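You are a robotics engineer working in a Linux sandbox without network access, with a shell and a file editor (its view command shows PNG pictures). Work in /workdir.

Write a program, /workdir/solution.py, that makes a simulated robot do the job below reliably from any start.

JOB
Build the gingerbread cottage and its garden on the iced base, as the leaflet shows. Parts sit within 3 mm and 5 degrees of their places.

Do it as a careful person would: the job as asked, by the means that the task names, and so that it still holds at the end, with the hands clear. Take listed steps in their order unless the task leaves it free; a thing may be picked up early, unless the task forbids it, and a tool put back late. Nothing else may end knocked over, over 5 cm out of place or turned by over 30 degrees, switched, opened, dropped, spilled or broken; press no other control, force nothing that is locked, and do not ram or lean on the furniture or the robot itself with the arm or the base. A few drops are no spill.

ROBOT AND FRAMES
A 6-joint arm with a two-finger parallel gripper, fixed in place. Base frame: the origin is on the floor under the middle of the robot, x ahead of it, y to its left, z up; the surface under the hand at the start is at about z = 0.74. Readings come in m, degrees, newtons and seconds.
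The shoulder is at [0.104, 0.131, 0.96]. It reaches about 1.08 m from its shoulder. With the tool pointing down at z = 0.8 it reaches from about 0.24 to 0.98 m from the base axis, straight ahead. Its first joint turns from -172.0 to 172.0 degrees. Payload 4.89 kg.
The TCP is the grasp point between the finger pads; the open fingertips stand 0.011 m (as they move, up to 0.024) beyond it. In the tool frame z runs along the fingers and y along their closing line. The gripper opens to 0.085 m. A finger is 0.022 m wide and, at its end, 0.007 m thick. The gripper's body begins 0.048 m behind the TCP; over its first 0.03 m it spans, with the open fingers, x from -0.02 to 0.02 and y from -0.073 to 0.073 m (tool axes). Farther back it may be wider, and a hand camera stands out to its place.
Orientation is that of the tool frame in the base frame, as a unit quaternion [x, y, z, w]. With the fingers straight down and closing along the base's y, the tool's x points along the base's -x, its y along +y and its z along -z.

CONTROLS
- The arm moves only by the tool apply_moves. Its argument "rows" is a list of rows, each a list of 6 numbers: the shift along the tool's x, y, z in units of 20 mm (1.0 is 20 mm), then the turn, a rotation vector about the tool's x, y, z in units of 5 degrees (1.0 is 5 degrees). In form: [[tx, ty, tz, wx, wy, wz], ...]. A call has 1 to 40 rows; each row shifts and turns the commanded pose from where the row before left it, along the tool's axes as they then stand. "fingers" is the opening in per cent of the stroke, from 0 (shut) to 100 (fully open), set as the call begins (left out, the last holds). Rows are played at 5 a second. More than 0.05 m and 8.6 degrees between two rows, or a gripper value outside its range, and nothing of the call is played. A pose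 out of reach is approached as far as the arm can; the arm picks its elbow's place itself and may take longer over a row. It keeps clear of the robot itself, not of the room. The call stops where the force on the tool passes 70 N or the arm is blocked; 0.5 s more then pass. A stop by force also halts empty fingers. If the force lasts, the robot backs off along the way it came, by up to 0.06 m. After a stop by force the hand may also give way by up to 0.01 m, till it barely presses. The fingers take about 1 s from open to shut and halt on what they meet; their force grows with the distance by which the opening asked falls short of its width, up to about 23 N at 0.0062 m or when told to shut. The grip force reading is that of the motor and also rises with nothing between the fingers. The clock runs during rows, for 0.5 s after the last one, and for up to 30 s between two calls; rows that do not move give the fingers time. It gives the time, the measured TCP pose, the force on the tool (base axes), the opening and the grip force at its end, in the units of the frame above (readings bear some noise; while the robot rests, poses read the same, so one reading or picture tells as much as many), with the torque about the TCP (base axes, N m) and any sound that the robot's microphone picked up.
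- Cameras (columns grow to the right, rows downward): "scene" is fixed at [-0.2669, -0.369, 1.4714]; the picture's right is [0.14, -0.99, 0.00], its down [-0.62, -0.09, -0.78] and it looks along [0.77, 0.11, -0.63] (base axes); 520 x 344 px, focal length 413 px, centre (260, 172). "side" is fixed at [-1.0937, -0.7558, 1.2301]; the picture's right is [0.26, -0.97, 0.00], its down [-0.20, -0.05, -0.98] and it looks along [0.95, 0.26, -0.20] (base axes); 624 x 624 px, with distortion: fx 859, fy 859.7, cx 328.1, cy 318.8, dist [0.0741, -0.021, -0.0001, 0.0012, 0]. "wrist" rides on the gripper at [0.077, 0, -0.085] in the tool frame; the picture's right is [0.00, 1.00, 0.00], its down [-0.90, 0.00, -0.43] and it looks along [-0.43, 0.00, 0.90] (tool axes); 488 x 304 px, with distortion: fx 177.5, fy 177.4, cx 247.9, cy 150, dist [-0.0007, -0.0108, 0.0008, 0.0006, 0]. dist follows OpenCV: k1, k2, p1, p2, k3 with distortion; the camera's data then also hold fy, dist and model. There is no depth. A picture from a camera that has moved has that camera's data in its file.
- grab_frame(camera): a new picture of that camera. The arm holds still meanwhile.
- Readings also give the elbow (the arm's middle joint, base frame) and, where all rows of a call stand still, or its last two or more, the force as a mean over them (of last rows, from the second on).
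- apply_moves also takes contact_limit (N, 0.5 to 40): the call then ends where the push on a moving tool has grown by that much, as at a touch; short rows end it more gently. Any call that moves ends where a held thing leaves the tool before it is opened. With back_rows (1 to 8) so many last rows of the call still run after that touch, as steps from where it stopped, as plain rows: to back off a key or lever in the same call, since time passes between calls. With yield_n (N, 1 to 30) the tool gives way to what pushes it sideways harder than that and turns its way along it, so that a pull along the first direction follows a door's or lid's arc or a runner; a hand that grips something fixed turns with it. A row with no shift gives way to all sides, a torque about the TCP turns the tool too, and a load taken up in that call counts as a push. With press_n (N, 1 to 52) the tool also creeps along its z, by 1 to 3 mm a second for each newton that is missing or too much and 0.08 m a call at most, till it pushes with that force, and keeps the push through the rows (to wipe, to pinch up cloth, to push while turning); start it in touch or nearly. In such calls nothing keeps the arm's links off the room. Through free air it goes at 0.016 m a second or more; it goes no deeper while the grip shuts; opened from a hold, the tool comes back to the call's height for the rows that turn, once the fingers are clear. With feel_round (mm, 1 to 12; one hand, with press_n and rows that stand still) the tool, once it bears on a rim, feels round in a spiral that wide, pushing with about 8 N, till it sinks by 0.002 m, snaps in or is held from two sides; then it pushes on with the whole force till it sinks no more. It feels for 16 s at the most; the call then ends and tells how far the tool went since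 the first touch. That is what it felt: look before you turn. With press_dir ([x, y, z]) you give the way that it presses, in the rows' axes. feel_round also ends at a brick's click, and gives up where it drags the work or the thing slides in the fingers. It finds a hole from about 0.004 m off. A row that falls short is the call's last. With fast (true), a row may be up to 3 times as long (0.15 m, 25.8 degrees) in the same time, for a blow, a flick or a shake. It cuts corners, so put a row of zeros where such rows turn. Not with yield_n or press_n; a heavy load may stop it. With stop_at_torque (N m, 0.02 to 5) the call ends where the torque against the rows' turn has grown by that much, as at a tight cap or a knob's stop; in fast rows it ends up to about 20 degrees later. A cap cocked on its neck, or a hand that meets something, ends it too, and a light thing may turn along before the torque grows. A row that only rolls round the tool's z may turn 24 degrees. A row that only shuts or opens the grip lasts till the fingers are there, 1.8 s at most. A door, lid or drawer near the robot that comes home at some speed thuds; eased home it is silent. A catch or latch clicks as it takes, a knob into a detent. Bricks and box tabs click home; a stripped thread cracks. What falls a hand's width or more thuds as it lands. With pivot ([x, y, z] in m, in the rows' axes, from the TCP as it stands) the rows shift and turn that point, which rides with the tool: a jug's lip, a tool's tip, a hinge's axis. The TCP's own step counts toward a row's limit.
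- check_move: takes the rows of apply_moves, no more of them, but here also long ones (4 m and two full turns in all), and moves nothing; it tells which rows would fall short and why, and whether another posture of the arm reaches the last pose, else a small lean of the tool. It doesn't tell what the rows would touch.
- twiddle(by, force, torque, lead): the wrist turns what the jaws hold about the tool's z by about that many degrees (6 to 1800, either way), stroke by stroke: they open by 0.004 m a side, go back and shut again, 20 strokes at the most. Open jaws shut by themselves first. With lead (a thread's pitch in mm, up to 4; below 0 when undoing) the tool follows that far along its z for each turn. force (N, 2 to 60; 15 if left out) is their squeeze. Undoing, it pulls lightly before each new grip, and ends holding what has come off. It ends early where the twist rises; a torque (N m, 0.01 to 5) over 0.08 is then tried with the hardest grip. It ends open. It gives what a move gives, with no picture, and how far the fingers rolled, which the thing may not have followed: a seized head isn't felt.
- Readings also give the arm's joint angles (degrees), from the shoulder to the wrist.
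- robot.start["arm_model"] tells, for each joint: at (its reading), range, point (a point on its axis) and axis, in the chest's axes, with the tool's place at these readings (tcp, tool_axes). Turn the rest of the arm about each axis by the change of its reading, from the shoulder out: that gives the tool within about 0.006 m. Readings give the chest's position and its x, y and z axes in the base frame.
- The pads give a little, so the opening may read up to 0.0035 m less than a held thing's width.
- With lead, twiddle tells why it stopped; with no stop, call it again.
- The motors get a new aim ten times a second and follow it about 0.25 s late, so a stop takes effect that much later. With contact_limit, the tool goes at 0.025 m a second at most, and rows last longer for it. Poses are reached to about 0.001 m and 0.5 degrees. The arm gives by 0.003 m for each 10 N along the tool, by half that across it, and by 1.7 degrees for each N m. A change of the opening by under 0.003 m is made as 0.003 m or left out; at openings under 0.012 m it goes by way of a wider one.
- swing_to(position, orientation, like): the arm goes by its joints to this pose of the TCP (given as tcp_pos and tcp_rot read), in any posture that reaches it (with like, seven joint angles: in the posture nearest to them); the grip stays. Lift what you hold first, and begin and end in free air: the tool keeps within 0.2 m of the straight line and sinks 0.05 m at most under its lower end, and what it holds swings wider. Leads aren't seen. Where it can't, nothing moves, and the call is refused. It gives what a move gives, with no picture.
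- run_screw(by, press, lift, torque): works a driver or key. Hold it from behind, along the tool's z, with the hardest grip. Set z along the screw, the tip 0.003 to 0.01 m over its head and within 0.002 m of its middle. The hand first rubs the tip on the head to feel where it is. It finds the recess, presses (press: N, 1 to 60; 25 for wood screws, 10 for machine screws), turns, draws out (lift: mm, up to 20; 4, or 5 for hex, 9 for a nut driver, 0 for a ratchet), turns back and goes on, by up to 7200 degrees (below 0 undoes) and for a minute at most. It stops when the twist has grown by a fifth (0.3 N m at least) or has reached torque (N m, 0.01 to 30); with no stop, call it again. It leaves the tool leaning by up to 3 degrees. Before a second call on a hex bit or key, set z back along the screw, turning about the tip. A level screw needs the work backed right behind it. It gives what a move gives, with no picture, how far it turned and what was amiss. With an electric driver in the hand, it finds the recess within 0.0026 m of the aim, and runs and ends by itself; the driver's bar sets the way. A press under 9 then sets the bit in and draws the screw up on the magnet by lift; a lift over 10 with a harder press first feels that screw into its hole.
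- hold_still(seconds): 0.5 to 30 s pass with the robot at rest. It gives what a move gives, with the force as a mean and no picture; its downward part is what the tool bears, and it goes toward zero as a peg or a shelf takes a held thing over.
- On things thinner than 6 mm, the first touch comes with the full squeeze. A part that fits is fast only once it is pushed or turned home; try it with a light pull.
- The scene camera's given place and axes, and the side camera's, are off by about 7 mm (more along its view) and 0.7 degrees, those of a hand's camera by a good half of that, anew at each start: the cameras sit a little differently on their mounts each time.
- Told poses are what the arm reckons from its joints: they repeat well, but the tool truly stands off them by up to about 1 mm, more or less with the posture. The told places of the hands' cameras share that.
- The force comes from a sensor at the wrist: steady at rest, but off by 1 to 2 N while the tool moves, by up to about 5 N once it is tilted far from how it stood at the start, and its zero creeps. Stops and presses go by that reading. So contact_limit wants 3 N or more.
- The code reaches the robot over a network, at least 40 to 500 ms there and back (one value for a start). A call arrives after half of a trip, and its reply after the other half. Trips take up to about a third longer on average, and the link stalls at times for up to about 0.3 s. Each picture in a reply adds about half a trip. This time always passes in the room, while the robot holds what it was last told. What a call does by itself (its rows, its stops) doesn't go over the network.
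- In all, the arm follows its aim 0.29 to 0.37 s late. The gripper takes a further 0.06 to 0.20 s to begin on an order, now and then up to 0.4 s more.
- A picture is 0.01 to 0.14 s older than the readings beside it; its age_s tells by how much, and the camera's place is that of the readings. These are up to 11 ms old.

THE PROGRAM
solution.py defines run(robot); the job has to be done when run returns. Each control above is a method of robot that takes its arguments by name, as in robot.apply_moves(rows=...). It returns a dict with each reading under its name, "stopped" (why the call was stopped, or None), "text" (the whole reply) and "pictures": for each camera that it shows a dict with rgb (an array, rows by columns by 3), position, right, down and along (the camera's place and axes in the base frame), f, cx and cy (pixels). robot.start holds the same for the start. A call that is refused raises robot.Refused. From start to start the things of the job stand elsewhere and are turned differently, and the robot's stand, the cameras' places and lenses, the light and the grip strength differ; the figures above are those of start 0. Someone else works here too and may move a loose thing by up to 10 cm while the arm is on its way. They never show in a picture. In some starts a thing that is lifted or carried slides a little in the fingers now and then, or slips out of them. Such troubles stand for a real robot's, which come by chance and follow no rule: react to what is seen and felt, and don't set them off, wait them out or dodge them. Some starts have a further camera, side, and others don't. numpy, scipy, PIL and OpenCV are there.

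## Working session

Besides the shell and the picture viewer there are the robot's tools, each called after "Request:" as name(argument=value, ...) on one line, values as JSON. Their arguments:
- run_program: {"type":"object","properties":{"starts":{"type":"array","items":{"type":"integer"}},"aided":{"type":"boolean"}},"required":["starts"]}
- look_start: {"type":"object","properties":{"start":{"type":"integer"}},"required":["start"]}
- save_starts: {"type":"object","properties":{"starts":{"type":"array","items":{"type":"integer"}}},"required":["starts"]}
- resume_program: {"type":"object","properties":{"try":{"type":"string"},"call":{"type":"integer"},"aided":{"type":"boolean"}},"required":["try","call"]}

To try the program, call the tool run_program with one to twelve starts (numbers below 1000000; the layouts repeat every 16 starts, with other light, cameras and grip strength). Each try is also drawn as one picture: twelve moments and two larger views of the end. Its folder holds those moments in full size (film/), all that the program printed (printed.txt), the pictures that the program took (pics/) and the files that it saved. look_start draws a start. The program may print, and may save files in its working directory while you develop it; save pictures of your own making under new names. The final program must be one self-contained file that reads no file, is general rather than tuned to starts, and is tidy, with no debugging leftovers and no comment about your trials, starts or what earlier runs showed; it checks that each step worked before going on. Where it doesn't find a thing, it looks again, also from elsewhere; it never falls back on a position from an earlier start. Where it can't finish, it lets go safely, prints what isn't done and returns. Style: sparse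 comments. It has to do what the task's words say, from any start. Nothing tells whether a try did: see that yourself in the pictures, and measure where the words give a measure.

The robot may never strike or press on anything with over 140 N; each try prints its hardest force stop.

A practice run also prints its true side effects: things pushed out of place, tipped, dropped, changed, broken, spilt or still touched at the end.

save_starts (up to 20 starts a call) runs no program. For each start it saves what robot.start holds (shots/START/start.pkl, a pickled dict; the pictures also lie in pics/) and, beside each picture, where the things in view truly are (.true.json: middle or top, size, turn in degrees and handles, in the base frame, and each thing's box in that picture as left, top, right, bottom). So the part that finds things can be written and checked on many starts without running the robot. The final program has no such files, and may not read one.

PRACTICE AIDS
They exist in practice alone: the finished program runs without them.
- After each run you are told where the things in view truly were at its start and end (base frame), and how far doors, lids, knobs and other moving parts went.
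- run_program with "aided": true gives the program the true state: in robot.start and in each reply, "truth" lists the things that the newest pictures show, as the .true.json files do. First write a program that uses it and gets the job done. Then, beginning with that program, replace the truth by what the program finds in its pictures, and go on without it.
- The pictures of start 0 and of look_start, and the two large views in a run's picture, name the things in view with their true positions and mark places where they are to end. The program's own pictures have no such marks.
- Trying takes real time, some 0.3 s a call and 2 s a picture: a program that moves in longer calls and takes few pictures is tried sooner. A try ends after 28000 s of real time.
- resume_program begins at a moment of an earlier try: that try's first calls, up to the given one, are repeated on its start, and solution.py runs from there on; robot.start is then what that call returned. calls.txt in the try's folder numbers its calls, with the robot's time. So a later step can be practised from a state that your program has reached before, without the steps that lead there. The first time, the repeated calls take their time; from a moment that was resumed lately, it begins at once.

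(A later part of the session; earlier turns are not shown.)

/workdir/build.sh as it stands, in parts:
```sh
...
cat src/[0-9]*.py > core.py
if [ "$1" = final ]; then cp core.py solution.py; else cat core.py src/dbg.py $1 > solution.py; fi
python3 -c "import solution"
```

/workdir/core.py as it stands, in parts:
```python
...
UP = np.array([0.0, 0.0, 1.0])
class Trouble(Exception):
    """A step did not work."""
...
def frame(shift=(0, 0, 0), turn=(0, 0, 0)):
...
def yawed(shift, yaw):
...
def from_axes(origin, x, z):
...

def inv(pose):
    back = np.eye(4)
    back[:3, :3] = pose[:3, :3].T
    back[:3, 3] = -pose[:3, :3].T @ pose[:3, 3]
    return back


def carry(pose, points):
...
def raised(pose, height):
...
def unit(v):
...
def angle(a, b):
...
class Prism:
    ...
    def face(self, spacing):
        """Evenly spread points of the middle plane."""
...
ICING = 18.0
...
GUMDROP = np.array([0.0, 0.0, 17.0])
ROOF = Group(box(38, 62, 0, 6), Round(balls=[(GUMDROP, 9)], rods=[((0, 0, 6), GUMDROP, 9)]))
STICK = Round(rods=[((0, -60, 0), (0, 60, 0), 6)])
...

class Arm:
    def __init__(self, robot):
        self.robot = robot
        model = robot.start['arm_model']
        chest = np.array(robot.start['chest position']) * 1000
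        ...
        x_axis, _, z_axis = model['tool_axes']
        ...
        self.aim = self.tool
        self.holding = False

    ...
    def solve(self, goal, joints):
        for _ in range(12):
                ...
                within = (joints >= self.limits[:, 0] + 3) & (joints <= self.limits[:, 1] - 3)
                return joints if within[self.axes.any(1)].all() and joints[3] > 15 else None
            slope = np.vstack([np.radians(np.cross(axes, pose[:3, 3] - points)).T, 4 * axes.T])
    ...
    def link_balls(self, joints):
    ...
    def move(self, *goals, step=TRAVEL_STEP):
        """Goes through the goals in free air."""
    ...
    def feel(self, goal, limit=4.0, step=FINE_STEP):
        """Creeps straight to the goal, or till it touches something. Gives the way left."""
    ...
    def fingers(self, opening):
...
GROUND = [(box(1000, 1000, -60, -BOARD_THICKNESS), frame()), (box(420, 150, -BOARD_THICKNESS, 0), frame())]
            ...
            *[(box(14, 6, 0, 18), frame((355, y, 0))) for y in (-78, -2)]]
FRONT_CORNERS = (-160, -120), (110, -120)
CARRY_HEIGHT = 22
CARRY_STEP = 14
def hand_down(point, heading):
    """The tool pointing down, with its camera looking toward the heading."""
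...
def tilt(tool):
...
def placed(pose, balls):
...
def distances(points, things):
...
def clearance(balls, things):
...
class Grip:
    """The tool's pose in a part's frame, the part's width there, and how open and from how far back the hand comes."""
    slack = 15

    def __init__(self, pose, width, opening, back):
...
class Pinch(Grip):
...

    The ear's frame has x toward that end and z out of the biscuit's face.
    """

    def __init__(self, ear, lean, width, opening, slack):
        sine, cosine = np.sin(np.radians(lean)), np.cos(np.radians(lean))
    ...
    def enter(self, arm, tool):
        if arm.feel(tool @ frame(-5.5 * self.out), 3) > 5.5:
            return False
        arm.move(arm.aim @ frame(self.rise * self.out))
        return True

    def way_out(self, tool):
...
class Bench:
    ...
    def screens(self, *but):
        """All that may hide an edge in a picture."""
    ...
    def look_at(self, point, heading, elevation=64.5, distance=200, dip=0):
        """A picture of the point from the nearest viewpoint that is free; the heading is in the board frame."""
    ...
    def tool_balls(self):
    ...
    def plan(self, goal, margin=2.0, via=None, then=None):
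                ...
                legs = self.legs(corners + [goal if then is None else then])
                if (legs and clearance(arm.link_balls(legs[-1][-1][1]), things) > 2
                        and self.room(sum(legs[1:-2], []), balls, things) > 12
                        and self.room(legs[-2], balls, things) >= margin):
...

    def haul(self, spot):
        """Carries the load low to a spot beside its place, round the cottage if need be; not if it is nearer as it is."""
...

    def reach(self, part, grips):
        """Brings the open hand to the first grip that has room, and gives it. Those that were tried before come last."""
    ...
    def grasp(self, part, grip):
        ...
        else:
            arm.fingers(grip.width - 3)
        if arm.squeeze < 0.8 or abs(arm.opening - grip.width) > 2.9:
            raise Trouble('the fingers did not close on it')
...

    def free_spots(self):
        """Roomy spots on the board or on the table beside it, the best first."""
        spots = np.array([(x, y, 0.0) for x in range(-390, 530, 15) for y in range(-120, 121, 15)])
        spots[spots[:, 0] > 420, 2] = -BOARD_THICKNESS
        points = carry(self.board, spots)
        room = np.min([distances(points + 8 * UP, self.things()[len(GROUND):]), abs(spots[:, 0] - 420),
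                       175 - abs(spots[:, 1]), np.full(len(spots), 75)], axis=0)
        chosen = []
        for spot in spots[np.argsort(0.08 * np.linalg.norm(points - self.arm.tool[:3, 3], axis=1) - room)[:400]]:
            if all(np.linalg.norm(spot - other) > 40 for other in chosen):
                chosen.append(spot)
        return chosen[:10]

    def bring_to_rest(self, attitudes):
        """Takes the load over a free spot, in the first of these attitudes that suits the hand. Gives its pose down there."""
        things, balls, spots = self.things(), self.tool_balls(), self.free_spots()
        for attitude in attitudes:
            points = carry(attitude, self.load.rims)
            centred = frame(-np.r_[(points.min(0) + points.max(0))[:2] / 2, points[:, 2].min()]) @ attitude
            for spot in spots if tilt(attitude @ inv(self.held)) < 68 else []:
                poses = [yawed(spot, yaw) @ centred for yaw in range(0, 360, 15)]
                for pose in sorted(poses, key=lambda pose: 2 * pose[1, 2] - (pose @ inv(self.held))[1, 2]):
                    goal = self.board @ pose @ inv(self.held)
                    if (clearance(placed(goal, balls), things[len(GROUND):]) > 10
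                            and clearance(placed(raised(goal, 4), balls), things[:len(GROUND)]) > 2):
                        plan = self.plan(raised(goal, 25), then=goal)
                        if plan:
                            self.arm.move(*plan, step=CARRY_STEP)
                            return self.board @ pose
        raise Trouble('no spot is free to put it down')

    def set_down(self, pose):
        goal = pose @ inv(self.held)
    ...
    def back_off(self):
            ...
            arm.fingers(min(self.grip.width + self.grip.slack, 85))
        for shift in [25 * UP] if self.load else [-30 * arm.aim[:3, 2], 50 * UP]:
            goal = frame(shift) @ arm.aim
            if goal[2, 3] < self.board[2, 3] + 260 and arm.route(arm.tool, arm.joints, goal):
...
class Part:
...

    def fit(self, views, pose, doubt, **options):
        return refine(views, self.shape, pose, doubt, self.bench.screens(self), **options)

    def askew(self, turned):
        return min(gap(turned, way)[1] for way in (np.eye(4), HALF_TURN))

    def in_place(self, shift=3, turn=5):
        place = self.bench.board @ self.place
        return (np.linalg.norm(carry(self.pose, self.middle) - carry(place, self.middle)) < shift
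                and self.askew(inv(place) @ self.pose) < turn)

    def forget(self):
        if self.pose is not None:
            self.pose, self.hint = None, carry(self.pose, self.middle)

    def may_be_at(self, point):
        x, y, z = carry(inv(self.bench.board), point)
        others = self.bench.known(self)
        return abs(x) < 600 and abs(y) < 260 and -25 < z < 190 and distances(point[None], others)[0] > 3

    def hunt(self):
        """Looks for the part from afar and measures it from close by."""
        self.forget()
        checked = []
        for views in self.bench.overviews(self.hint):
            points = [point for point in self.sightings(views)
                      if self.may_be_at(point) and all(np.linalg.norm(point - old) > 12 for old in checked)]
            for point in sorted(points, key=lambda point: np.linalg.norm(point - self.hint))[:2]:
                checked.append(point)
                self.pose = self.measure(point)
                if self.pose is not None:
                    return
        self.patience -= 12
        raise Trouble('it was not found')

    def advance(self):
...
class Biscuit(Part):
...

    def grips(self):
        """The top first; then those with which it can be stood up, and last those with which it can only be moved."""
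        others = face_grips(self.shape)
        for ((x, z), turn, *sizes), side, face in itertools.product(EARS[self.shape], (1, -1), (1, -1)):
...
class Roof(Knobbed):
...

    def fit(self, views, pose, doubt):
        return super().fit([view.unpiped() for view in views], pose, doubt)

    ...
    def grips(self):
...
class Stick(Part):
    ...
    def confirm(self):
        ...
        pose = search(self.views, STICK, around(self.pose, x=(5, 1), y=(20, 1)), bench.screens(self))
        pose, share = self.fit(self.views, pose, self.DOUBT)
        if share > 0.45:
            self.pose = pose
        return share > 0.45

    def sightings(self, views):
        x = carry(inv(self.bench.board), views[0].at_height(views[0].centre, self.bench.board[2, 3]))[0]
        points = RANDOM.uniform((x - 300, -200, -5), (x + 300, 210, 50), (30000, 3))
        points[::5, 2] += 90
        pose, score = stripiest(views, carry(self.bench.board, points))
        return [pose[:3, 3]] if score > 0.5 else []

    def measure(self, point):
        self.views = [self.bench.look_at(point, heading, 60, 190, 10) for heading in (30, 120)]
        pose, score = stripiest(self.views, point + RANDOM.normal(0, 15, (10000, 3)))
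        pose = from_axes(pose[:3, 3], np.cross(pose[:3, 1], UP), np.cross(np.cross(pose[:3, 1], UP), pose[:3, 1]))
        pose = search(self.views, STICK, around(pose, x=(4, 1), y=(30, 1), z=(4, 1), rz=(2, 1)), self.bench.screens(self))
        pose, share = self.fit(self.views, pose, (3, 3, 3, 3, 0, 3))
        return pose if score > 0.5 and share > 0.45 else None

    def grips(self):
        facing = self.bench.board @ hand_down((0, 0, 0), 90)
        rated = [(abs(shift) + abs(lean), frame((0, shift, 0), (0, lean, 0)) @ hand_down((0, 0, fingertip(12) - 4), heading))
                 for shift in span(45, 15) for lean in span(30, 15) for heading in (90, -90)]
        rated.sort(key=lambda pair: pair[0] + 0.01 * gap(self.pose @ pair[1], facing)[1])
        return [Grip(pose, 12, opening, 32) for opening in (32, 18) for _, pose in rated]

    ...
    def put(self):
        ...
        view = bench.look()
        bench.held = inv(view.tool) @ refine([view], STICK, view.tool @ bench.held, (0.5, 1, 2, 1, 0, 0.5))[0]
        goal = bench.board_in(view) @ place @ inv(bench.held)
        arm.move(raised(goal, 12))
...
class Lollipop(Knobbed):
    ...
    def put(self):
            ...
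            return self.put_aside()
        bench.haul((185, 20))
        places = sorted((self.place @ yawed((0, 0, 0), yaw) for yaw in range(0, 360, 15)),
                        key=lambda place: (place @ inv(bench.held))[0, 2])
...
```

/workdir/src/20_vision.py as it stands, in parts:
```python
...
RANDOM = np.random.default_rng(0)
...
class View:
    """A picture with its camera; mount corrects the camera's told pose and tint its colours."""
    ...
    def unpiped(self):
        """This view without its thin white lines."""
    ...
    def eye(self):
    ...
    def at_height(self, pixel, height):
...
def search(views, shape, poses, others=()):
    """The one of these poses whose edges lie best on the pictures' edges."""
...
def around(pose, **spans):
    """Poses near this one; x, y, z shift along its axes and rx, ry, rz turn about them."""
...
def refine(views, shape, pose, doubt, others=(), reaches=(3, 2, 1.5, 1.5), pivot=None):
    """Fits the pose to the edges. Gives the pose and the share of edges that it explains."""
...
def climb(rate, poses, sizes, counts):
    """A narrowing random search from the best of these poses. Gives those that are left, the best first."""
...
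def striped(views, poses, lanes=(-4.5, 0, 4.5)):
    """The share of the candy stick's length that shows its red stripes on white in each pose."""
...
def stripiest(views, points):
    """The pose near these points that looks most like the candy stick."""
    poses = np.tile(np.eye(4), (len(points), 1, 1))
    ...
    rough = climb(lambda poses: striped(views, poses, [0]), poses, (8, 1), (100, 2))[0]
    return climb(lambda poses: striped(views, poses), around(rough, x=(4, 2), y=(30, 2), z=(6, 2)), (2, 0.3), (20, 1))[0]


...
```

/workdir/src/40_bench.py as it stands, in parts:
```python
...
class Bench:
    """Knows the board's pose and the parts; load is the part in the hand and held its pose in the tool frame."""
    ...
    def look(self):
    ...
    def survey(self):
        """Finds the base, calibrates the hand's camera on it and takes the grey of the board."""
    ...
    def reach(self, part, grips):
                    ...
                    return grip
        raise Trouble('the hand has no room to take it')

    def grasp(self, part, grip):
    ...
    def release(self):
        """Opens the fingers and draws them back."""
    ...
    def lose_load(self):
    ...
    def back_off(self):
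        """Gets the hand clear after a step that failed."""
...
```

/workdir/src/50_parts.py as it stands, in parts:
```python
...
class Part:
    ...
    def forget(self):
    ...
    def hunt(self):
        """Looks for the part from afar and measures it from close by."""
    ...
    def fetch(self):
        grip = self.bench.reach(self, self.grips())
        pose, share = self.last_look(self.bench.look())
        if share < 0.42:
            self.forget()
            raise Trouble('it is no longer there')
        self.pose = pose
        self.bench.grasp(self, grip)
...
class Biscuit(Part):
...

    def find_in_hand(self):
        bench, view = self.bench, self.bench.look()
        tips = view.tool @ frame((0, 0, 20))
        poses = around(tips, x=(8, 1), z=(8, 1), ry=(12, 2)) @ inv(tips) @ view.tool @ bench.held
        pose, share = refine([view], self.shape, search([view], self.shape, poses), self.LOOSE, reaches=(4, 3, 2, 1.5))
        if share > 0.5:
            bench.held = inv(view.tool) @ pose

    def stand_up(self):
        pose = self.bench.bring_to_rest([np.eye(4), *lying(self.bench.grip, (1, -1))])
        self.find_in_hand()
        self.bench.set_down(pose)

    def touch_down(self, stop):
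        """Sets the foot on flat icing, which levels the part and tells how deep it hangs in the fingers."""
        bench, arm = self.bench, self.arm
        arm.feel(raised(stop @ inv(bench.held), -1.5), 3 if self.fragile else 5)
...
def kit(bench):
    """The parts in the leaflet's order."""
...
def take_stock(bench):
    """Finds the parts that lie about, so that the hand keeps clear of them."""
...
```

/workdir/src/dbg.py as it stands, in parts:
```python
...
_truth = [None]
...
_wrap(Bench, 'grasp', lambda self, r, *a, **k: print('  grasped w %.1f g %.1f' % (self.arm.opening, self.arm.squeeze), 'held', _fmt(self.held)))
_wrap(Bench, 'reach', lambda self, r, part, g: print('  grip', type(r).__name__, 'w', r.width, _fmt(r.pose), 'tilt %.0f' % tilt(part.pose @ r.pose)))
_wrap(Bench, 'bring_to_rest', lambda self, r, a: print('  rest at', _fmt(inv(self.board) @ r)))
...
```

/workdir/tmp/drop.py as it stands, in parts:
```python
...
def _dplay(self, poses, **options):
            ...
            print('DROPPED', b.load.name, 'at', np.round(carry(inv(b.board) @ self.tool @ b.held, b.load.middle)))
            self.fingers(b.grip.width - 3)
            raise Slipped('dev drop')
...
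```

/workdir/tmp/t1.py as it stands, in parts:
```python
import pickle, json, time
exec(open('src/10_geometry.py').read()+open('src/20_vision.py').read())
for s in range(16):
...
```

```bash
cd /workdir && cp -r src tmp/src_032 && python3 - <<'E'
import re
def sub(path, old, new):
    s=open(path).read()
    assert s.count(old)==1,(path,old[:60],s.count(old))
    open(path,'w').write(s.replace(old,new))
V,A,B,P='src/20_vision.py','src/30_arm.py','src/40_bench.py','src/50_parts.py'
# vision
sub(V,'''    """The pose near these points that looks most like the candy stick."""''','''    """The pose near these points that looks most like the candy stick, and how much so."""''')
sub(V,'''    return climb(lambda poses: striped(views, poses), around(rough, x=(4, 2), y=(30, 2), z=(6, 2)), (2, 0.3), (20, 1))[0]
''','''    best = climb(lambda poses: striped(views, poses), around(rough, x=(4, 2), y=(30, 2), z=(6, 2)), (2, 0.3), (20, 1))
    return levelled(best[0]), striped(views, best)[0]
''')
sub('src/10_geometry.py','''def inv(pose):''','''def levelled(pose):
    """The pose, rolled about its y till its x is level."""
    x = np.cross(pose[:3, 1], UP)
    return from_axes(pose[:3, 3], x, np.cross(x, pose[:3, 1]))


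def inv(pose):''')
# arm
sub(A,'''class Arm:
''','''def at_ease(joints):
    """Whether the arm is far enough from the robot's body and from its full stretch to move any way."""
    return joints[0] > -98 and joints[3] > 32


class Arm:
''')
sub(A,"and joints[3] > 15 else None","and joints[0] > -106 and joints[3] > 10 else None")
# bench
sub(B,"FRONT_CORNERS = (-160, -120), (110, -120)\n","FRONT_WAY = (-160, -120), (110, -120)\nBACK_WAY = (-160, 125), (110, 125)\nSPARE_ICING = np.array([85, 0, ICING])\n")
sub(B,"    slack = 15\n","    slack, bite = 15, 3\n")
sub(B,'''    The ear's frame has x toward that end and z out of the biscuit's face.
    """
''','''    The ear's frame has x toward that end and z out of the biscuit's face.
    """
    bite = 7
''')
sub(B,'''        if arm.feel(tool @ frame(-5.5 * self.out), 3) > 5.5:
            return False
        arm.move(arm.aim @ frame(self.rise * self.out))
        return True
''','''        for aside in (0, 1.2, -1.2):
            goal = tool @ frame((0, aside, 0))
            if aside:
                arm.move(goal @ frame(self.lead), goal @ frame(0.5 * self.lead), step=8)
            if arm.feel(goal @ frame(-5.5 * self.out), 3) < 5.5:
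                arm.move(arm.aim @ frame(self.rise * self.out))
                return True
        return False
''')
sub(B,'''                if (legs and clearance(arm.link_balls(legs[-1][-1][1]), things) > 2
''','''                if (legs and all(at_ease(leg[-1][1]) for leg in legs[-2:])
                        and clearance(arm.link_balls(legs[-1][-1][1]), things) > 2
''')
s=open(B).read()
i,j=s.index("    def haul(self, spot):"),s.index("    def reach(self")
s=s[:i]+'''    def haul(self, spot, sides=(FRONT_WAY, BACK_WAY)):
        """Carries the load low to a spot beside its place, round the cottage if need be; not if it is nearer as it is."""
        arm, pose = self.arm, inv(self.board) @ self.arm.aim @ self.held
        here, place = pose[:2, 3], self.load.place[:2, 3]
        if np.linalg.norm(here - place) < np.linalg.norm(spot - place) + 30:
            return
        things, balls = self.things(), self.tool_balls()
        rise = max(ICING + CARRY_HEIGHT - carry(pose, self.load.rims)[:, 2].min(), 0)
        hand = frame((*-here, rise)) @ pose @ inv(self.held)
        for side, yaw in itertools.product(sides, (0, 45, -45, 90, -90, 135, -135, 180)):
            ways = [np.array([here, *corners, spot]) for count in range(3) for corners in itertools.permutations(side, count)]
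            for way in sorted(ways, key=lambda way: np.linalg.norm(np.diff(way, axis=0), axis=1).sum()):
                corners = [self.board @ yawed((*point, 0), yaw * (k > 0)) @ hand for k, point in enumerate(way)]
                if min(clearance(placed(corner, balls), things) for corner in corners[1:]) > 10:
                    legs = self.legs(corners)
                    if legs and at_ease(legs[-1][-1][1]) and self.room(sum(legs[1:], []), balls, things) > 10:
                        return arm.move(*corners, step=CARRY_STEP)

'''+s[j:]
i,j=s.index("    def free_spots(self):"),s.index("    def set_down(self")
s=s[:i]+'''    def free_spots(self):
        """Roomy spots on the board, the best first, and last one on the base."""
        spots = np.array([(x, y, 0.0) for x in range(-390, 391, 15) for y in range(-120, 121, 15)])
        points = carry(self.board, spots)
        room = np.min([distances(points + 8 * UP, self.things()[len(GROUND):]), 440 - abs(spots[:, 0]),
                       175 - abs(spots[:, 1]), np.full(len(spots), 75)], axis=0)
        chosen = []
        for spot in spots[np.argsort(0.08 * np.linalg.norm(points - self.arm.tool[:3, 3], axis=1) - room)[:400]]:
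            if all(np.linalg.norm(spot - other) > 40 for other in chosen):
                chosen.append(spot)
        return chosen[:10] + [SPARE_ICING]

    def bring_to_rest(self, attitudes):
        """Takes the load over a free spot, in the first of these attitudes that suits the hand. Gives its pose down there."""
        things, balls, spots = self.things(), self.tool_balls(), self.free_spots()
        for attitude in attitudes:
            points = carry(attitude, self.load.rims)
            centred = frame(-np.r_[(points.min(0) + points.max(0))[:2] / 2, points[:, 2].min()]) @ attitude
            for spot in spots if tilt(attitude @ inv(self.held)) < 68 else []:
                poses = [yawed(spot, yaw) @ centred for yaw in range(0, 360, 15)]
                for pose in sorted(poses, key=lambda pose: 2 * pose[1, 2] - (pose @ inv(self.held))[1, 2]):
                    goal = self.board @ pose @ inv(self.held)
                    if clearance(placed(raised(goal, 10), balls), things) > 8:
                        plan = self.plan(raised(goal, 25), then=goal)
                        if plan:
                            self.arm.move(*plan, step=CARRY_STEP)
                            return self.board @ pose
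        raise Trouble('no spot is free to put it down')

'''+s[j:]
open(B,'w').write(s)
sub(B,"            arm.fingers(grip.width - 3)\n","            arm.fingers(grip.width - grip.bite)\n")
sub(B,'''        for shift in [25 * UP] if self.load else [-30 * arm.aim[:3, 2], 50 * UP]:
            goal''','''        shifts = [25 * UP] if self.load else [-30 * arm.aim[:3, 2], 50 * UP]
        if not at_ease(arm.joints):
            shifts.append(40 * unit((self.board - arm.aim)[:3, 3] * (1, 1, 0)))
        for shift in shifts:
            goal''')
# parts
s=open(P).read()
i,j=s.index("    def fit(self, views, pose, doubt):\n        return super().fit([view.unpiped()"),s.index("    def grips(self):\n        facing = self.bench.board @ hand_down((0, 0, 0), 90)\n        poses = sorted")
s=s[:i]+'''    def fit(self, views, pose, doubt, **options):
        return super().fit([view.unpiped() for view in views], pose, doubt, **options)

    def fit_flat(self, pose, shift, turn):
        """Fits a pose near this one, in the same plane."""
        poses = around(pose, x=(shift, 1), y=(shift, 1), rz=(turn, 1.5))
        pose = search([view.unpiped() for view in self.views], ROOF, poses, self.bench.screens(self))
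        return self.fit(self.views, pose, (2, 2, 0.2, 0.2, 0.2, 3), reaches=(2, 1.5, 1.5))

    def pose_from(self, knob):
        bench, views = self.bench, [view.unpiped() for view in self.views]
        poses = np.vstack([around(yawed(knob, yaw), rx=(60, 4), ry=(60, 4)) for yaw in range(0, 180, 4)])
        pose = search(views, ROOF, poses @ frame(-GUMDROP))
        pose = search(views, ROOF, around(pose, x=(4, 2), y=(4, 2), z=(4, 2), rz=(3, 1.5)), bench.screens(self))
        for floor in (bench.board, bench.board @ self.place):
            local = inv(floor) @ pose
            if abs(local[2, 3]) < 8 and angle(local[:3, 2], UP) < 12:
                flat, share = self.fit_flat(floor @ from_axes(local[:3, 3] * (1, 1, 0), local[:3, 0], UP), 4, 3)
                if share > 0.68:
                    return flat
        pose, share = self.fit(self.views, pose, (3,) * 6, reaches=(1.5, 1.5, 1.5))
        return pose if share > 0.5 else None

    def confirm(self):
        place, self.views = self.bench.board @ self.place, []
        for turn in (50, 100) if self.in_place(15, 10) else ():
            self.views.append(self.bench.look_at(place[:3, 3], 90 + np.copysign(turn, self.place[0, 2]), 60, 200))
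            pose, share = self.fit_flat(place, 7, 6)
            if share > 0.5:
                self.pose = pose
                if self.in_place():
                    return True
        return super().confirm()

'''+s[j:]
i,j=s.index("        pose, share = self.fit(self.views, pose, self.DOUBT)\n        if share > 0.45:"),s.index("    def grips(self):\n        facing = self.bench.board @ hand_down((0, 0, 0), 90)\n        rated")
s=s[:i]+'''        pose, share = self.fit(self.views, pose, self.DOUBT)
        if share < 0.4 or striped(self.views, pose[None])[0] < 0.4:
            return False
        self.pose = pose
        return True

    def sightings(self, views):
        x = carry(inv(self.bench.board), views[0].at_height(views[0].centre, self.bench.board[2, 3]))[0]
        points = RANDOM.uniform((x - 300, -200, -5), (x + 300, 210, 50), (30000, 3))
        points[::5, 2] += 90
        pose, score = stripiest(views, carry(self.bench.board, points))
        return [pose[:3, 3]] if score > 0.25 else []

    def measure(self, point):
        for headings in ((30, 120), (60, 150), (0, 90)):
            self.views = [self.bench.look_at(point, heading, 60, 190, 10) for heading in headings]
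            pose, score = stripiest(self.views, point + RANDOM.normal(0, 15, (10000, 3)))
            if score > 0.55:
                pose = search(self.views, STICK, around(pose, y=(8, 1)), self.bench.screens(self))
                return self.fit(self.views, pose, (1, 1, 1, 1, 0, 1), reaches=(1.5, 1.5))[0]
            point = pose[:3, 3]
            if score < 0.2 or not self.may_be_at(point):
                break
        return None

'''+s[j:]
open(P,'w').write(s)
sub(P,'''        bench.held = inv(view.tool) @ refine([view], STICK, view.tool @ bench.held, (0.5, 1, 2, 1, 0, 0.5))[0]
''','''        pose = search([view], STICK, around(view.tool @ bench.held, y=(12, 1)))
        bench.held = inv(view.tool) @ refine([view], STICK, pose, (0.5, 1, 2, 1, 0, 0.5))[0]
''')
sub(P,"        bench.haul((185, 20))\n","        bench.haul((185, 20), (BACK_WAY, FRONT_WAY))\n")
E
sed -i 's/self.fingers(b.grip.width - 3)/self.fingers(w0)/; s/            self.holding = False$/            self.holding = False; w0 = b.grip.width - (0.5 if b.load.fragile else 3)/' tmp/drop.py; ./build.sh
cat > tmp/st6.py <<'E'
import sys,pickle,glob,time; sys.path.insert(0,'/workdir')
from core import *
for r in sorted(glob.glob('/workdir/runs/03[01]_*')):
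    L=pickle.load(open(r+'/log.pkl','rb')); n=0
    for k,f in enumerate(L['fits']):
        if f[1]!='STICK': continue
        n+=1
        if n>7: break
        views=[View(*L['views'][n]) for n in f[0]]
        p=inv(f[6])@f[3]
        extra=''
        if L['held'][f[0][-1]]:
            q=search(views,STICK,around(f[2],y=(45,1))); q2=search(views,STICK,around(f[2],y=(12,1)))
            ts=[t for t in L['truth'][f[0][-1]] or [] if 'stick' in t['name']]
            c=np.array(ts[0]['centre'])*1000-f[6][:3,:3]@(1.3,-0.3,0.6)
            extra='held: search %s %s true %s'%(np.round((inv(f[2])@q)[1,3]),np.round((inv(f[2])@q2)[1,3]),np.round(carry(inv(f[2]),c),1))
        print(r[-11:],k,f[0],'share %.2f'%f[4],'striped',[round(float(striped([v],f[3][None])[0]),2) for v in views],np.round(p[:3,3]),extra)
E
python3 tmp/st6.py
```

```text
/030_start0 39 [48] share 0.85 striped [0.65] [355. -42.  20.] 
/030_start0 40 [48, 49] share 0.79 striped [0.65, 0.74] [355. -42.  20.] 
/030_start0 41 [50] share 0.74 striped [0.55] [-30.   5. 165.] held: search 0.0 0.0 true [-1.8 -1.7  0.5]
/030_start0 43 [51] share 0.73 striped [0.56] [-29.   4. 143.] 
/030_start0 63 [69] share 0.87 striped [0.61] [-30.   5. 143.] 
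/030_start0 72 [88] share 0.88 striped [0.7] [-29.   5. 142.] 
/030_start1 39 [64] share 0.91 striped [0.47] [356. -39.  20.] 
/030_start1 40 [64, 65] share 0.82 striped [0.47, 0.87] [355. -39.  20.] 
/030_start1 41 [66] share 0.78 striped [0.31] [-29.   5. 164.] held: search 0.0 0.0 true [-0.7  1.1 -0.1]
/030_start1 43 [67] share 0.79 striped [0.5] [-30.   4. 143.] 
/030_start1 80 [112] share 0.85 striped [0.43] [-30.   3. 142.] 
/030_start4 39 [50] share 0.86 striped [0.61] [355. -40.  20.] 
/030_start4 40 [50, 51] share 0.80 striped [0.61, 0.72] [355. -40.  20.] 
/030_start4 41 [52] share 0.73 striped [0.63] [-32.   5. 163.] held: search 0.0 0.0 true [-1.3 -1.4  0.6]
/030_start4 43 [53] share 0.73 striped [0.55] [-29.   5. 143.] 
/030_start4 59 [67] share 0.82 striped [0.57] [-29.   5. 143.] 
/030_start4 64 [72] share 0.87 striped [0.61] [-29.   5. 143.] 
/030_start4 70 [78] share 0.86 striped [0.65] [-29.   6. 142.] 
/030_start7 39 [48] share 0.84 striped [0.64] [355. -40.  20.] 
/030_start7 40 [48, 49] share 0.81 striped [0.64, 0.84] [355. -40.  20.] 
/030_start7 41 [50] share 0.76 striped [0.68] [-31.   4. 164.] held: search 0.0 0.0 true [-0.5 -0.2 -0.2]
/030_start7 43 [51] share 0.80 striped [0.57] [-31.   5. 143.] 
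/030_start7 64 [72] share 0.83 striped [0.68] [-31.   5. 143.] 
/031_start1 108 [134] share 0.90 striped [0.58] [355. -39.  20.] 
/031_start1 109 [134, 135] share 0.84 striped [0.58, 0.68] [355. -38.  20.] 
/031_start1 116 [146, 147] share 0.37 striped [0.32, 0.23] [ 84. -36.  24.] 
/031_start1 117 [150, 151] share 0.52 striped [0.61, 0.51] [86.  5. 15.] 
/031_start1 120 [154] share 0.66 striped [0.68] [86.  5. 15.] 
/031_start1 123 [157] share 0.60 striped [0.71] [86.  6. 15.] 
/031_start1 126 [160] share 0.60 striped [0.71] [86.  6. 15.] 
031_start10 76 [90] share 0.87 striped [0.69] [356. -40.  20.] 
031_start10 77 [90, 91] share 0.84 striped [0.69, 0.85] [356. -40.  20.] 
031_start10 80 [96, 97] share 0.83 striped [0.87, 0.76] [355. -40.  21.] 
031_start10 81 [96, 97, 98] share 0.79 striped [0.88, 0.72, 0.91] [355. -40.  21.] 
031_start10 82 [99] share 0.64 striped [0.59] [-30.   5. 165.] held: search -1.0 -1.0 true [-0.2 -0.2  1.6]
031_start10 84 [100] share 0.86 striped [0.61] [-31.   4. 142.] 
031_start10 89 [105] share 0.85 striped [0.57] [-31.   4. 142.] 
/031_start3 99 [109] share 0.91 striped [0.65] [355. -41.  20.] 
/031_start3 100 [109, 110] share 0.83 striped [0.64, 0.83] [355. -41.  20.] 
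/031_start3 103 [115, 116] share 0.67 striped [0.88, 0.86] [295. -30.   6.] 
/031_start3 104 [115, 116, 117] share 0.67 striped [0.88, 0.85, 0.83] [295. -30.   6.] 
/031_start3 105 [118] share 0.81 striped [0.6] [-31.   5. 164.] held: search 0.0 0.0 true [-0.9 -0.5 -0.5]
/031_start3 107 [119] share 0.92 striped [0.62] [-31.   6. 142.] 
/031_start3 112 [124] share 0.87 striped [0.65] [-30.   5. 142.] 
```

```bash
cd /workdir && python3 - <<'E'
def sub(path, old, new):
    s=open(path).read()
    assert s.count(old)==1,(path,old[:60],s.count(old))
    open(path,'w').write(s.replace(old,new))
V,A,B,P='src/20_vision.py','src/30_arm.py','src/40_bench.py','src/50_parts.py'
sub(P,"pose[None])[0] < 0.4:","pose[None])[0] < 0.3:")
sub(P,"around(view.tool @ bench.held, y=(12, 1))","around(view.tool @ bench.held, y=(45, 1))")
sub(B,"        raise Trouble('the hand has no room to take it')\n","        return None\n")
sub(P,'''        grip = self.bench.reach(self, self.grips())
''','''        grip = self.bench.reach(self, self.grips())
        if grip is None:
            self.forget()
            self.patience -= 6
            raise Trouble('the hand has no room to take it')
''')
sub('src/dbg.py',"lambda self, r, part, g: print('  grip'","lambda self, r, part, g: r and print('  grip'")
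s=open(P).read()
i,j=s.index("    def find_in_hand(self):"),s.index("    def stand_up(self):")
s=s[:i]+'''    def find_in_hand(self):
        """A biscuit that is held by its edges turns about the fingertips, and gives a little along their line."""
        bench, view = self.bench, self.bench.look()
        tips, line = view.tool @ frame((0, 0, 20)), np.r_[bench.held[1, :3], 0]
        forms = [frame(self.middle) @ (np.eye(4) - k * np.outer(line, line)) @ frame(-self.middle) for k in (0.06, 0, 0.03, 0.09, 0.12)]
        pose = view.tool @ bench.held @ forms[0]
        for spans in (dict(x=(6, 3), z=(6, 3), rx=(15, 3), ry=(30, 3), rz=(6, 3)),
                      dict(x=(3, 1), y=(2, 2), z=(3, 1), rx=(3, 1.5), ry=(3, 1.5), rz=(3, 1.5))):
            pose = search([view], self.shape, around(tips, **spans) @ inv(tips) @ pose)
        pose = pose @ np.linalg.inv(forms[0])
        fits = [(*refine([view], self.shape, pose @ form, (1, 1, 1, 4, 4, 4), reaches=(4, 3, 2, 1.5, 1.5), pivot=tips), form) for form in forms]
        pose, share, form = max(fits, key=lambda fit: fit[1])
        if share > 0.5:
            bench.held = inv(view.tool) @ pose @ np.linalg.inv(form)

'''+s[j:]
open(P,'w').write(s)
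E
cat > tmp/topple.py <<'E'

_WHO = _WHO if '_WHO' in globals() else ['door gable']
_CYCLES = _CYCLES if '_CYCLES' in globals() else 4
_sd = Bench.set_down
def _sd2(self, pose):
    goal = pose @ inv(self.held)
    self.arm.move(raised(goal, 15), step=8)
    self.arm.feel(raised(goal, -8), 3)
    self.look()
    self.release()
if '_PLAIN' not in globals(): Bench.set_down = _sd2
def _tell(b, part):
    ts = [t for t in _truth[0] or [] if part.name.split()[-1] in t['name']]
    if ts:
        t = min(ts, key=lambda t: np.linalg.norm(np.array(t['centre']) * 1000 - carry(part.pose, part.middle)))
        p = inv(b.board) @ part.pose
        print('FOUND', part.name, np.round(carry(p, part.middle), 1), 'tilt %.0f' % angle(p[:3, 2], UP), 'TRUE', np.round(carry(inv(b.board), np.array(t['centre']) * 1000), 1), t['tilt'])
def _run(robot):
    rng = np.random.default_rng(int(robot.start['pictures']['scene']['rgb'].sum()))
    b = Bench(robot); arm = b.arm
    b.survey(); b.parts = kit(b); take_stock(b)
    for cycle in range(_CYCLES):
        part = [p for p in b.parts if p.name == _WHO[cycle % len(_WHO)]][0]
        for n in range(7):
            try:
                if b.load is not part:
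                    if part.pose is None or not part.confirm(): part.hunt()
                    _tell(b, part)
                    part.fetch()
                if b.grip in part.top_grips: break
                part.stand_up()
            except Trouble as t:
                print('Trouble', t)
                if isinstance(t, Slipped): b.lose_load()
                b.back_off()
        else:
            print('GAVE UP'); return
        print('CYCLE', cycle, part.name, 'steps', n, 't=%.0f' % arm.reply['clock'])
        try:
            pose = b.bring_to_rest([np.eye(4)])
            if cycle == _CYCLES - 1 and len(_WHO) == 1:
                return b.set_down(pose)
            lean = 20 * rng.choice((-1, 1))
            for yaw in rng.uniform(-90, 90, 20):
                goal = raised(pose, 6) @ yawed((0, 0, 0), yaw) @ frame(turn=(lean, 0, 0)) @ frame((0, 0, 0)) @ inv(b.held)
                goal = frame(((pose - goal @ b.held @ frame(part.middle))[:3, 3] + 0.0) * (1, 1, 0)) @ goal
                plan = b.plan(goal)
                if plan: break
            arm.move(*plan, step=14)
            b.release(); part.forget()
        except Trouble as t:
            print('Trouble', t)
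            if isinstance(t, Slipped): b.lose_load()
            b.back_off()
E
./build.sh tmp/topple.py
```

```text
(no output)
```

Request:
run_program(starts=[0,4,7], aided=true)

```text
start 0: the program ran to its end; ended at 780 s after 384 calls; force stops 0; side effects: none; picture: runs/033_start0/film.png
truly, at the start (base frame, m): gingerbread wall middle [0.668, -0.032, 0.783], turned -135.0 degrees; gingerbread wall middle [0.718, -0.081, 0.783], turned -135.0 degrees; door gable middle [0.767, -0.131, 0.809], turned -135.0 degrees; window gable middle [0.817, -0.18, 0.809], turned -135.0 degrees; gingerbread roof middle [0.293, -0.421, 0.763], turned -45.0 degrees; gingerbread roof middle [0.364, -0.491, 0.763], turned -45.0 degrees; striped candy stick middle [0.247, -0.537, 0.77], turned -135.0 degrees; notched tree biscuit middle [0.442, -0.548, 0.791], turned -135.0 degrees; pointed tree biscuit middle [0.371, -0.619, 0.802], turned -135.0 degrees; orange lollipop middle [0.761, -0.284, 0.754], turned 11.0 degrees; iced cottage base middle [0.527, -0.315, 0.759], turned -135.0 degrees; grey biscuit board middle [0.527, -0.315, 0.755], turned -135.0 degrees
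truly, at the end (base frame, m): gingerbread wall middle [0.668, -0.032, 0.783], turned -135.0 degrees; gingerbread wall middle [0.718, -0.075, 0.783], turned -135.0 degrees; door gable middle [0.654, -0.187, 0.809], turned -45.0 degrees; window gable middle [0.817, -0.18, 0.809], turned -135.0 degrees; gingerbread roof middle [0.293, -0.421, 0.763], turned -45.0 degrees; gingerbread roof middle [0.364, -0.491, 0.763], turned -45.0 degrees; striped candy stick middle [0.247, -0.537, 0.77], turned -135.0 degrees; notched tree biscuit middle [0.442, -0.548, 0.791], turned -135.0 degrees; pointed tree biscuit middle [0.371, -0.619, 0.802], turned -135.0 degrees; orange lollipop middle [0.761, -0.284, 0.754], turned 11.0 degrees; iced cottage base middle [0.527, -0.315, 0.759], turned -135.0 degrees; grey biscuit board middle [0.527, -0.315, 0.755], turned -135.0 degrees; cottage leaflet middle [0.945, -0.389, 0.873], turned -135.0 degrees; pump spring middle [0.721, -0.163, 0.486], turned -135.0 degrees; steel valve ball middle [0.661, -0.223, 0.476], turned -135.0 degrees
                                                                                                                                                                                                                                                                                                                                                                                                                                                                                                                                                                                                                                                                                                                                                                                                                                                                                                                                                                                                                                                                                                                                                                                                                                                                                                                                                               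                                                                                                                                                                                                                                                                                                                                                                                                                                                                                                                                                                                                                                                                                                                                                                                                                                                                                                                                                                                                                                              
END t=780 cpu 115 views 138 not done: ['right wall', 'left wall', 'window gable', 'door gable', 'left roof', 'right roof', 'candy stick', 'notched tree', 'pointed tree', 'lollipop']

start 4: the program ran to its end; ended at 1127 s after 617 calls; force stops 0; side effects: cottage front broken; picture: runs/033_start4/film.png
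truly, at the start (base frame, m): gingerbread wall middle [0.739, -0.032, 0.783], turned -135.0 degrees; gingerbread wall middle [0.788, -0.081, 0.783], turned -135.0 degrees; door gable middle [0.841, -0.134, 0.809], turned -135.0 degrees; window gable middle [0.887, -0.181, 0.809], turned -135.0 degrees; gingerbread roof middle [0.364, -0.421, 0.763], turned -45.0 degrees; gingerbread roof middle [0.435, -0.492, 0.763], turned -45.0 degrees; striped candy stick middle [0.318, -0.537, 0.77], turned -135.0 degrees; notched tree biscuit middle [0.513, -0.548, 0.791], turned -135.0 degrees; pointed tree biscuit middle [0.442, -0.619, 0.802], turned -135.0 degrees; orange lollipop middle [0.827, -0.078, 0.76], turned -46.0 degrees; iced cottage base middle [0.597, -0.315, 0.759], turned -135.0 degrees; grey biscuit board middle [0.597, -0.315, 0.755], turned -135.0 degrees
truly, at the end (base frame, m): gingerbread wall middle [0.739, -0.032, 0.783], turned -135.0 degrees; gingerbread wall middle [0.788, -0.078, 0.783], turned -135.0 degrees; door gable middle [0.732, -0.148, 0.791], turned 170.0 degrees; window gable middle [0.887, -0.181, 0.809], turned -135.0 degrees; gingerbread roof middle [0.364, -0.421, 0.763], turned -45.0 degrees; gingerbread roof middle [0.435, -0.492, 0.763], turned -45.0 degrees; striped candy stick middle [0.318, -0.537, 0.77], turned -135.0 degrees; notched tree biscuit middle [0.513, -0.548, 0.791], turned -135.0 degrees; pointed tree biscuit middle [0.442, -0.619, 0.802], turned -135.0 degrees; orange lollipop middle [0.827, -0.078, 0.76], turned -47.0 degrees
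                                                                                                                                                                                                                                                                                                                                                                                                                                                                                                                                                                                                                                                                                                                                                                                                                                                                                                                                                                                                                                                                                                                                                                                                                                                                                                                                                                                                                                                                                                                                                                                                                                                                                                                                                                                                                                                                                                                                                                                                                                                                                                                                                                                                                                                                                                                                                                                                            
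END t=1127 cpu 158 views 293 not done: ['right wall', 'left wall', 'window gable', 'door gable', 'left roof', 'right roof', 'candy stick', 'notched tree', 'pointed tree', 'lollipop']

start 7: the program ran to its end; ended at 899 s after 441 calls; force stops 0; side effects: none; picture: runs/033_start7/film.png
truly, at the start (base frame, m): gingerbread wall middle [0.633, 0.003, 0.783], turned -135.0 degrees; gingerbread wall middle [0.682, -0.046, 0.783], turned -135.0 degrees; door gable middle [0.732, -0.096, 0.809], turned -135.0 degrees; window gable middle [0.781, -0.145, 0.809], turned -135.0 degrees; gingerbread roof middle [0.258, -0.385, 0.763], turned -45.0 degrees; gingerbread roof middle [0.329, -0.456, 0.763], turned -45.0 degrees; striped candy stick middle [0.212, -0.502, 0.77], turned -135.0 degrees; notched tree biscuit middle [0.406, -0.513, 0.791], turned -135.0 degrees; pointed tree biscuit middle [0.336, -0.583, 0.802], turned -135.0 degrees; orange lollipop middle [0.739, -0.249, 0.756], turned -112.0 degrees; iced cottage base middle [0.491, -0.279, 0.759], turned -135.0 degrees; grey biscuit board middle [0.491, -0.279, 0.755], turned -135.0 degrees; cottage leaflet middle [0.865, -0.396, 0.873], turned -147.0 degrees
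truly, at the end (base frame, m): gingerbread wall middle [0.634, 0.004, 0.783], turned -135.0 degrees; gingerbread wall middle [0.685, -0.043, 0.783], turned -135.0 degrees; door gable middle [0.62, -0.153, 0.809], turned -45.0 degrees; window gable middle [0.788, -0.15, 0.809], turned -135.0 degrees; gingerbread roof middle [0.258, -0.385, 0.763], turned -45.0 degrees; gingerbread roof middle [0.329, -0.456, 0.763], turned -45.0 degrees; striped candy stick middle [0.212, -0.502, 0.77], turned -135.0 degrees; notched tree biscuit middle [0.406, -0.513, 0.791], turned -135.0 degrees; pointed tree biscuit middle [0.336, -0.583, 0.802], turned -135.0 degrees; orange lollipop middle [0.737, -0.255, 0.756], turned -124.0 degrees; iced cottage base middle [0.491, -0.279, 0.759], turned -135.0 degrees; grey biscuit board middle [0.491, -0.279, 0.755], turned -135.0 degrees; cottage leaflet middle [0.865, -0.396, 0.873], turned -147.0 degrees
                                                                                                                                                                                                                                                                                                                                                                                                                                                                                                                                                                                                                                                                                                                                                                                                                                                                                                                                                                                                                                                                                                                                                                                                                                                                                                                                                                                                                                                                                                        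                                                                                                                                                                                                                                                                                                                                                                                                                                                                                                                                                                                                                                                                                                                                                                                                                                                                                                     
END t=899 cpu 152 views 170 not done: ['right wall', 'left wall', 'window gable', 'door gable', 'left roof', 'right roof', 'candy stick', 'notched tree', 'pointed tree', 'lollipop']
```

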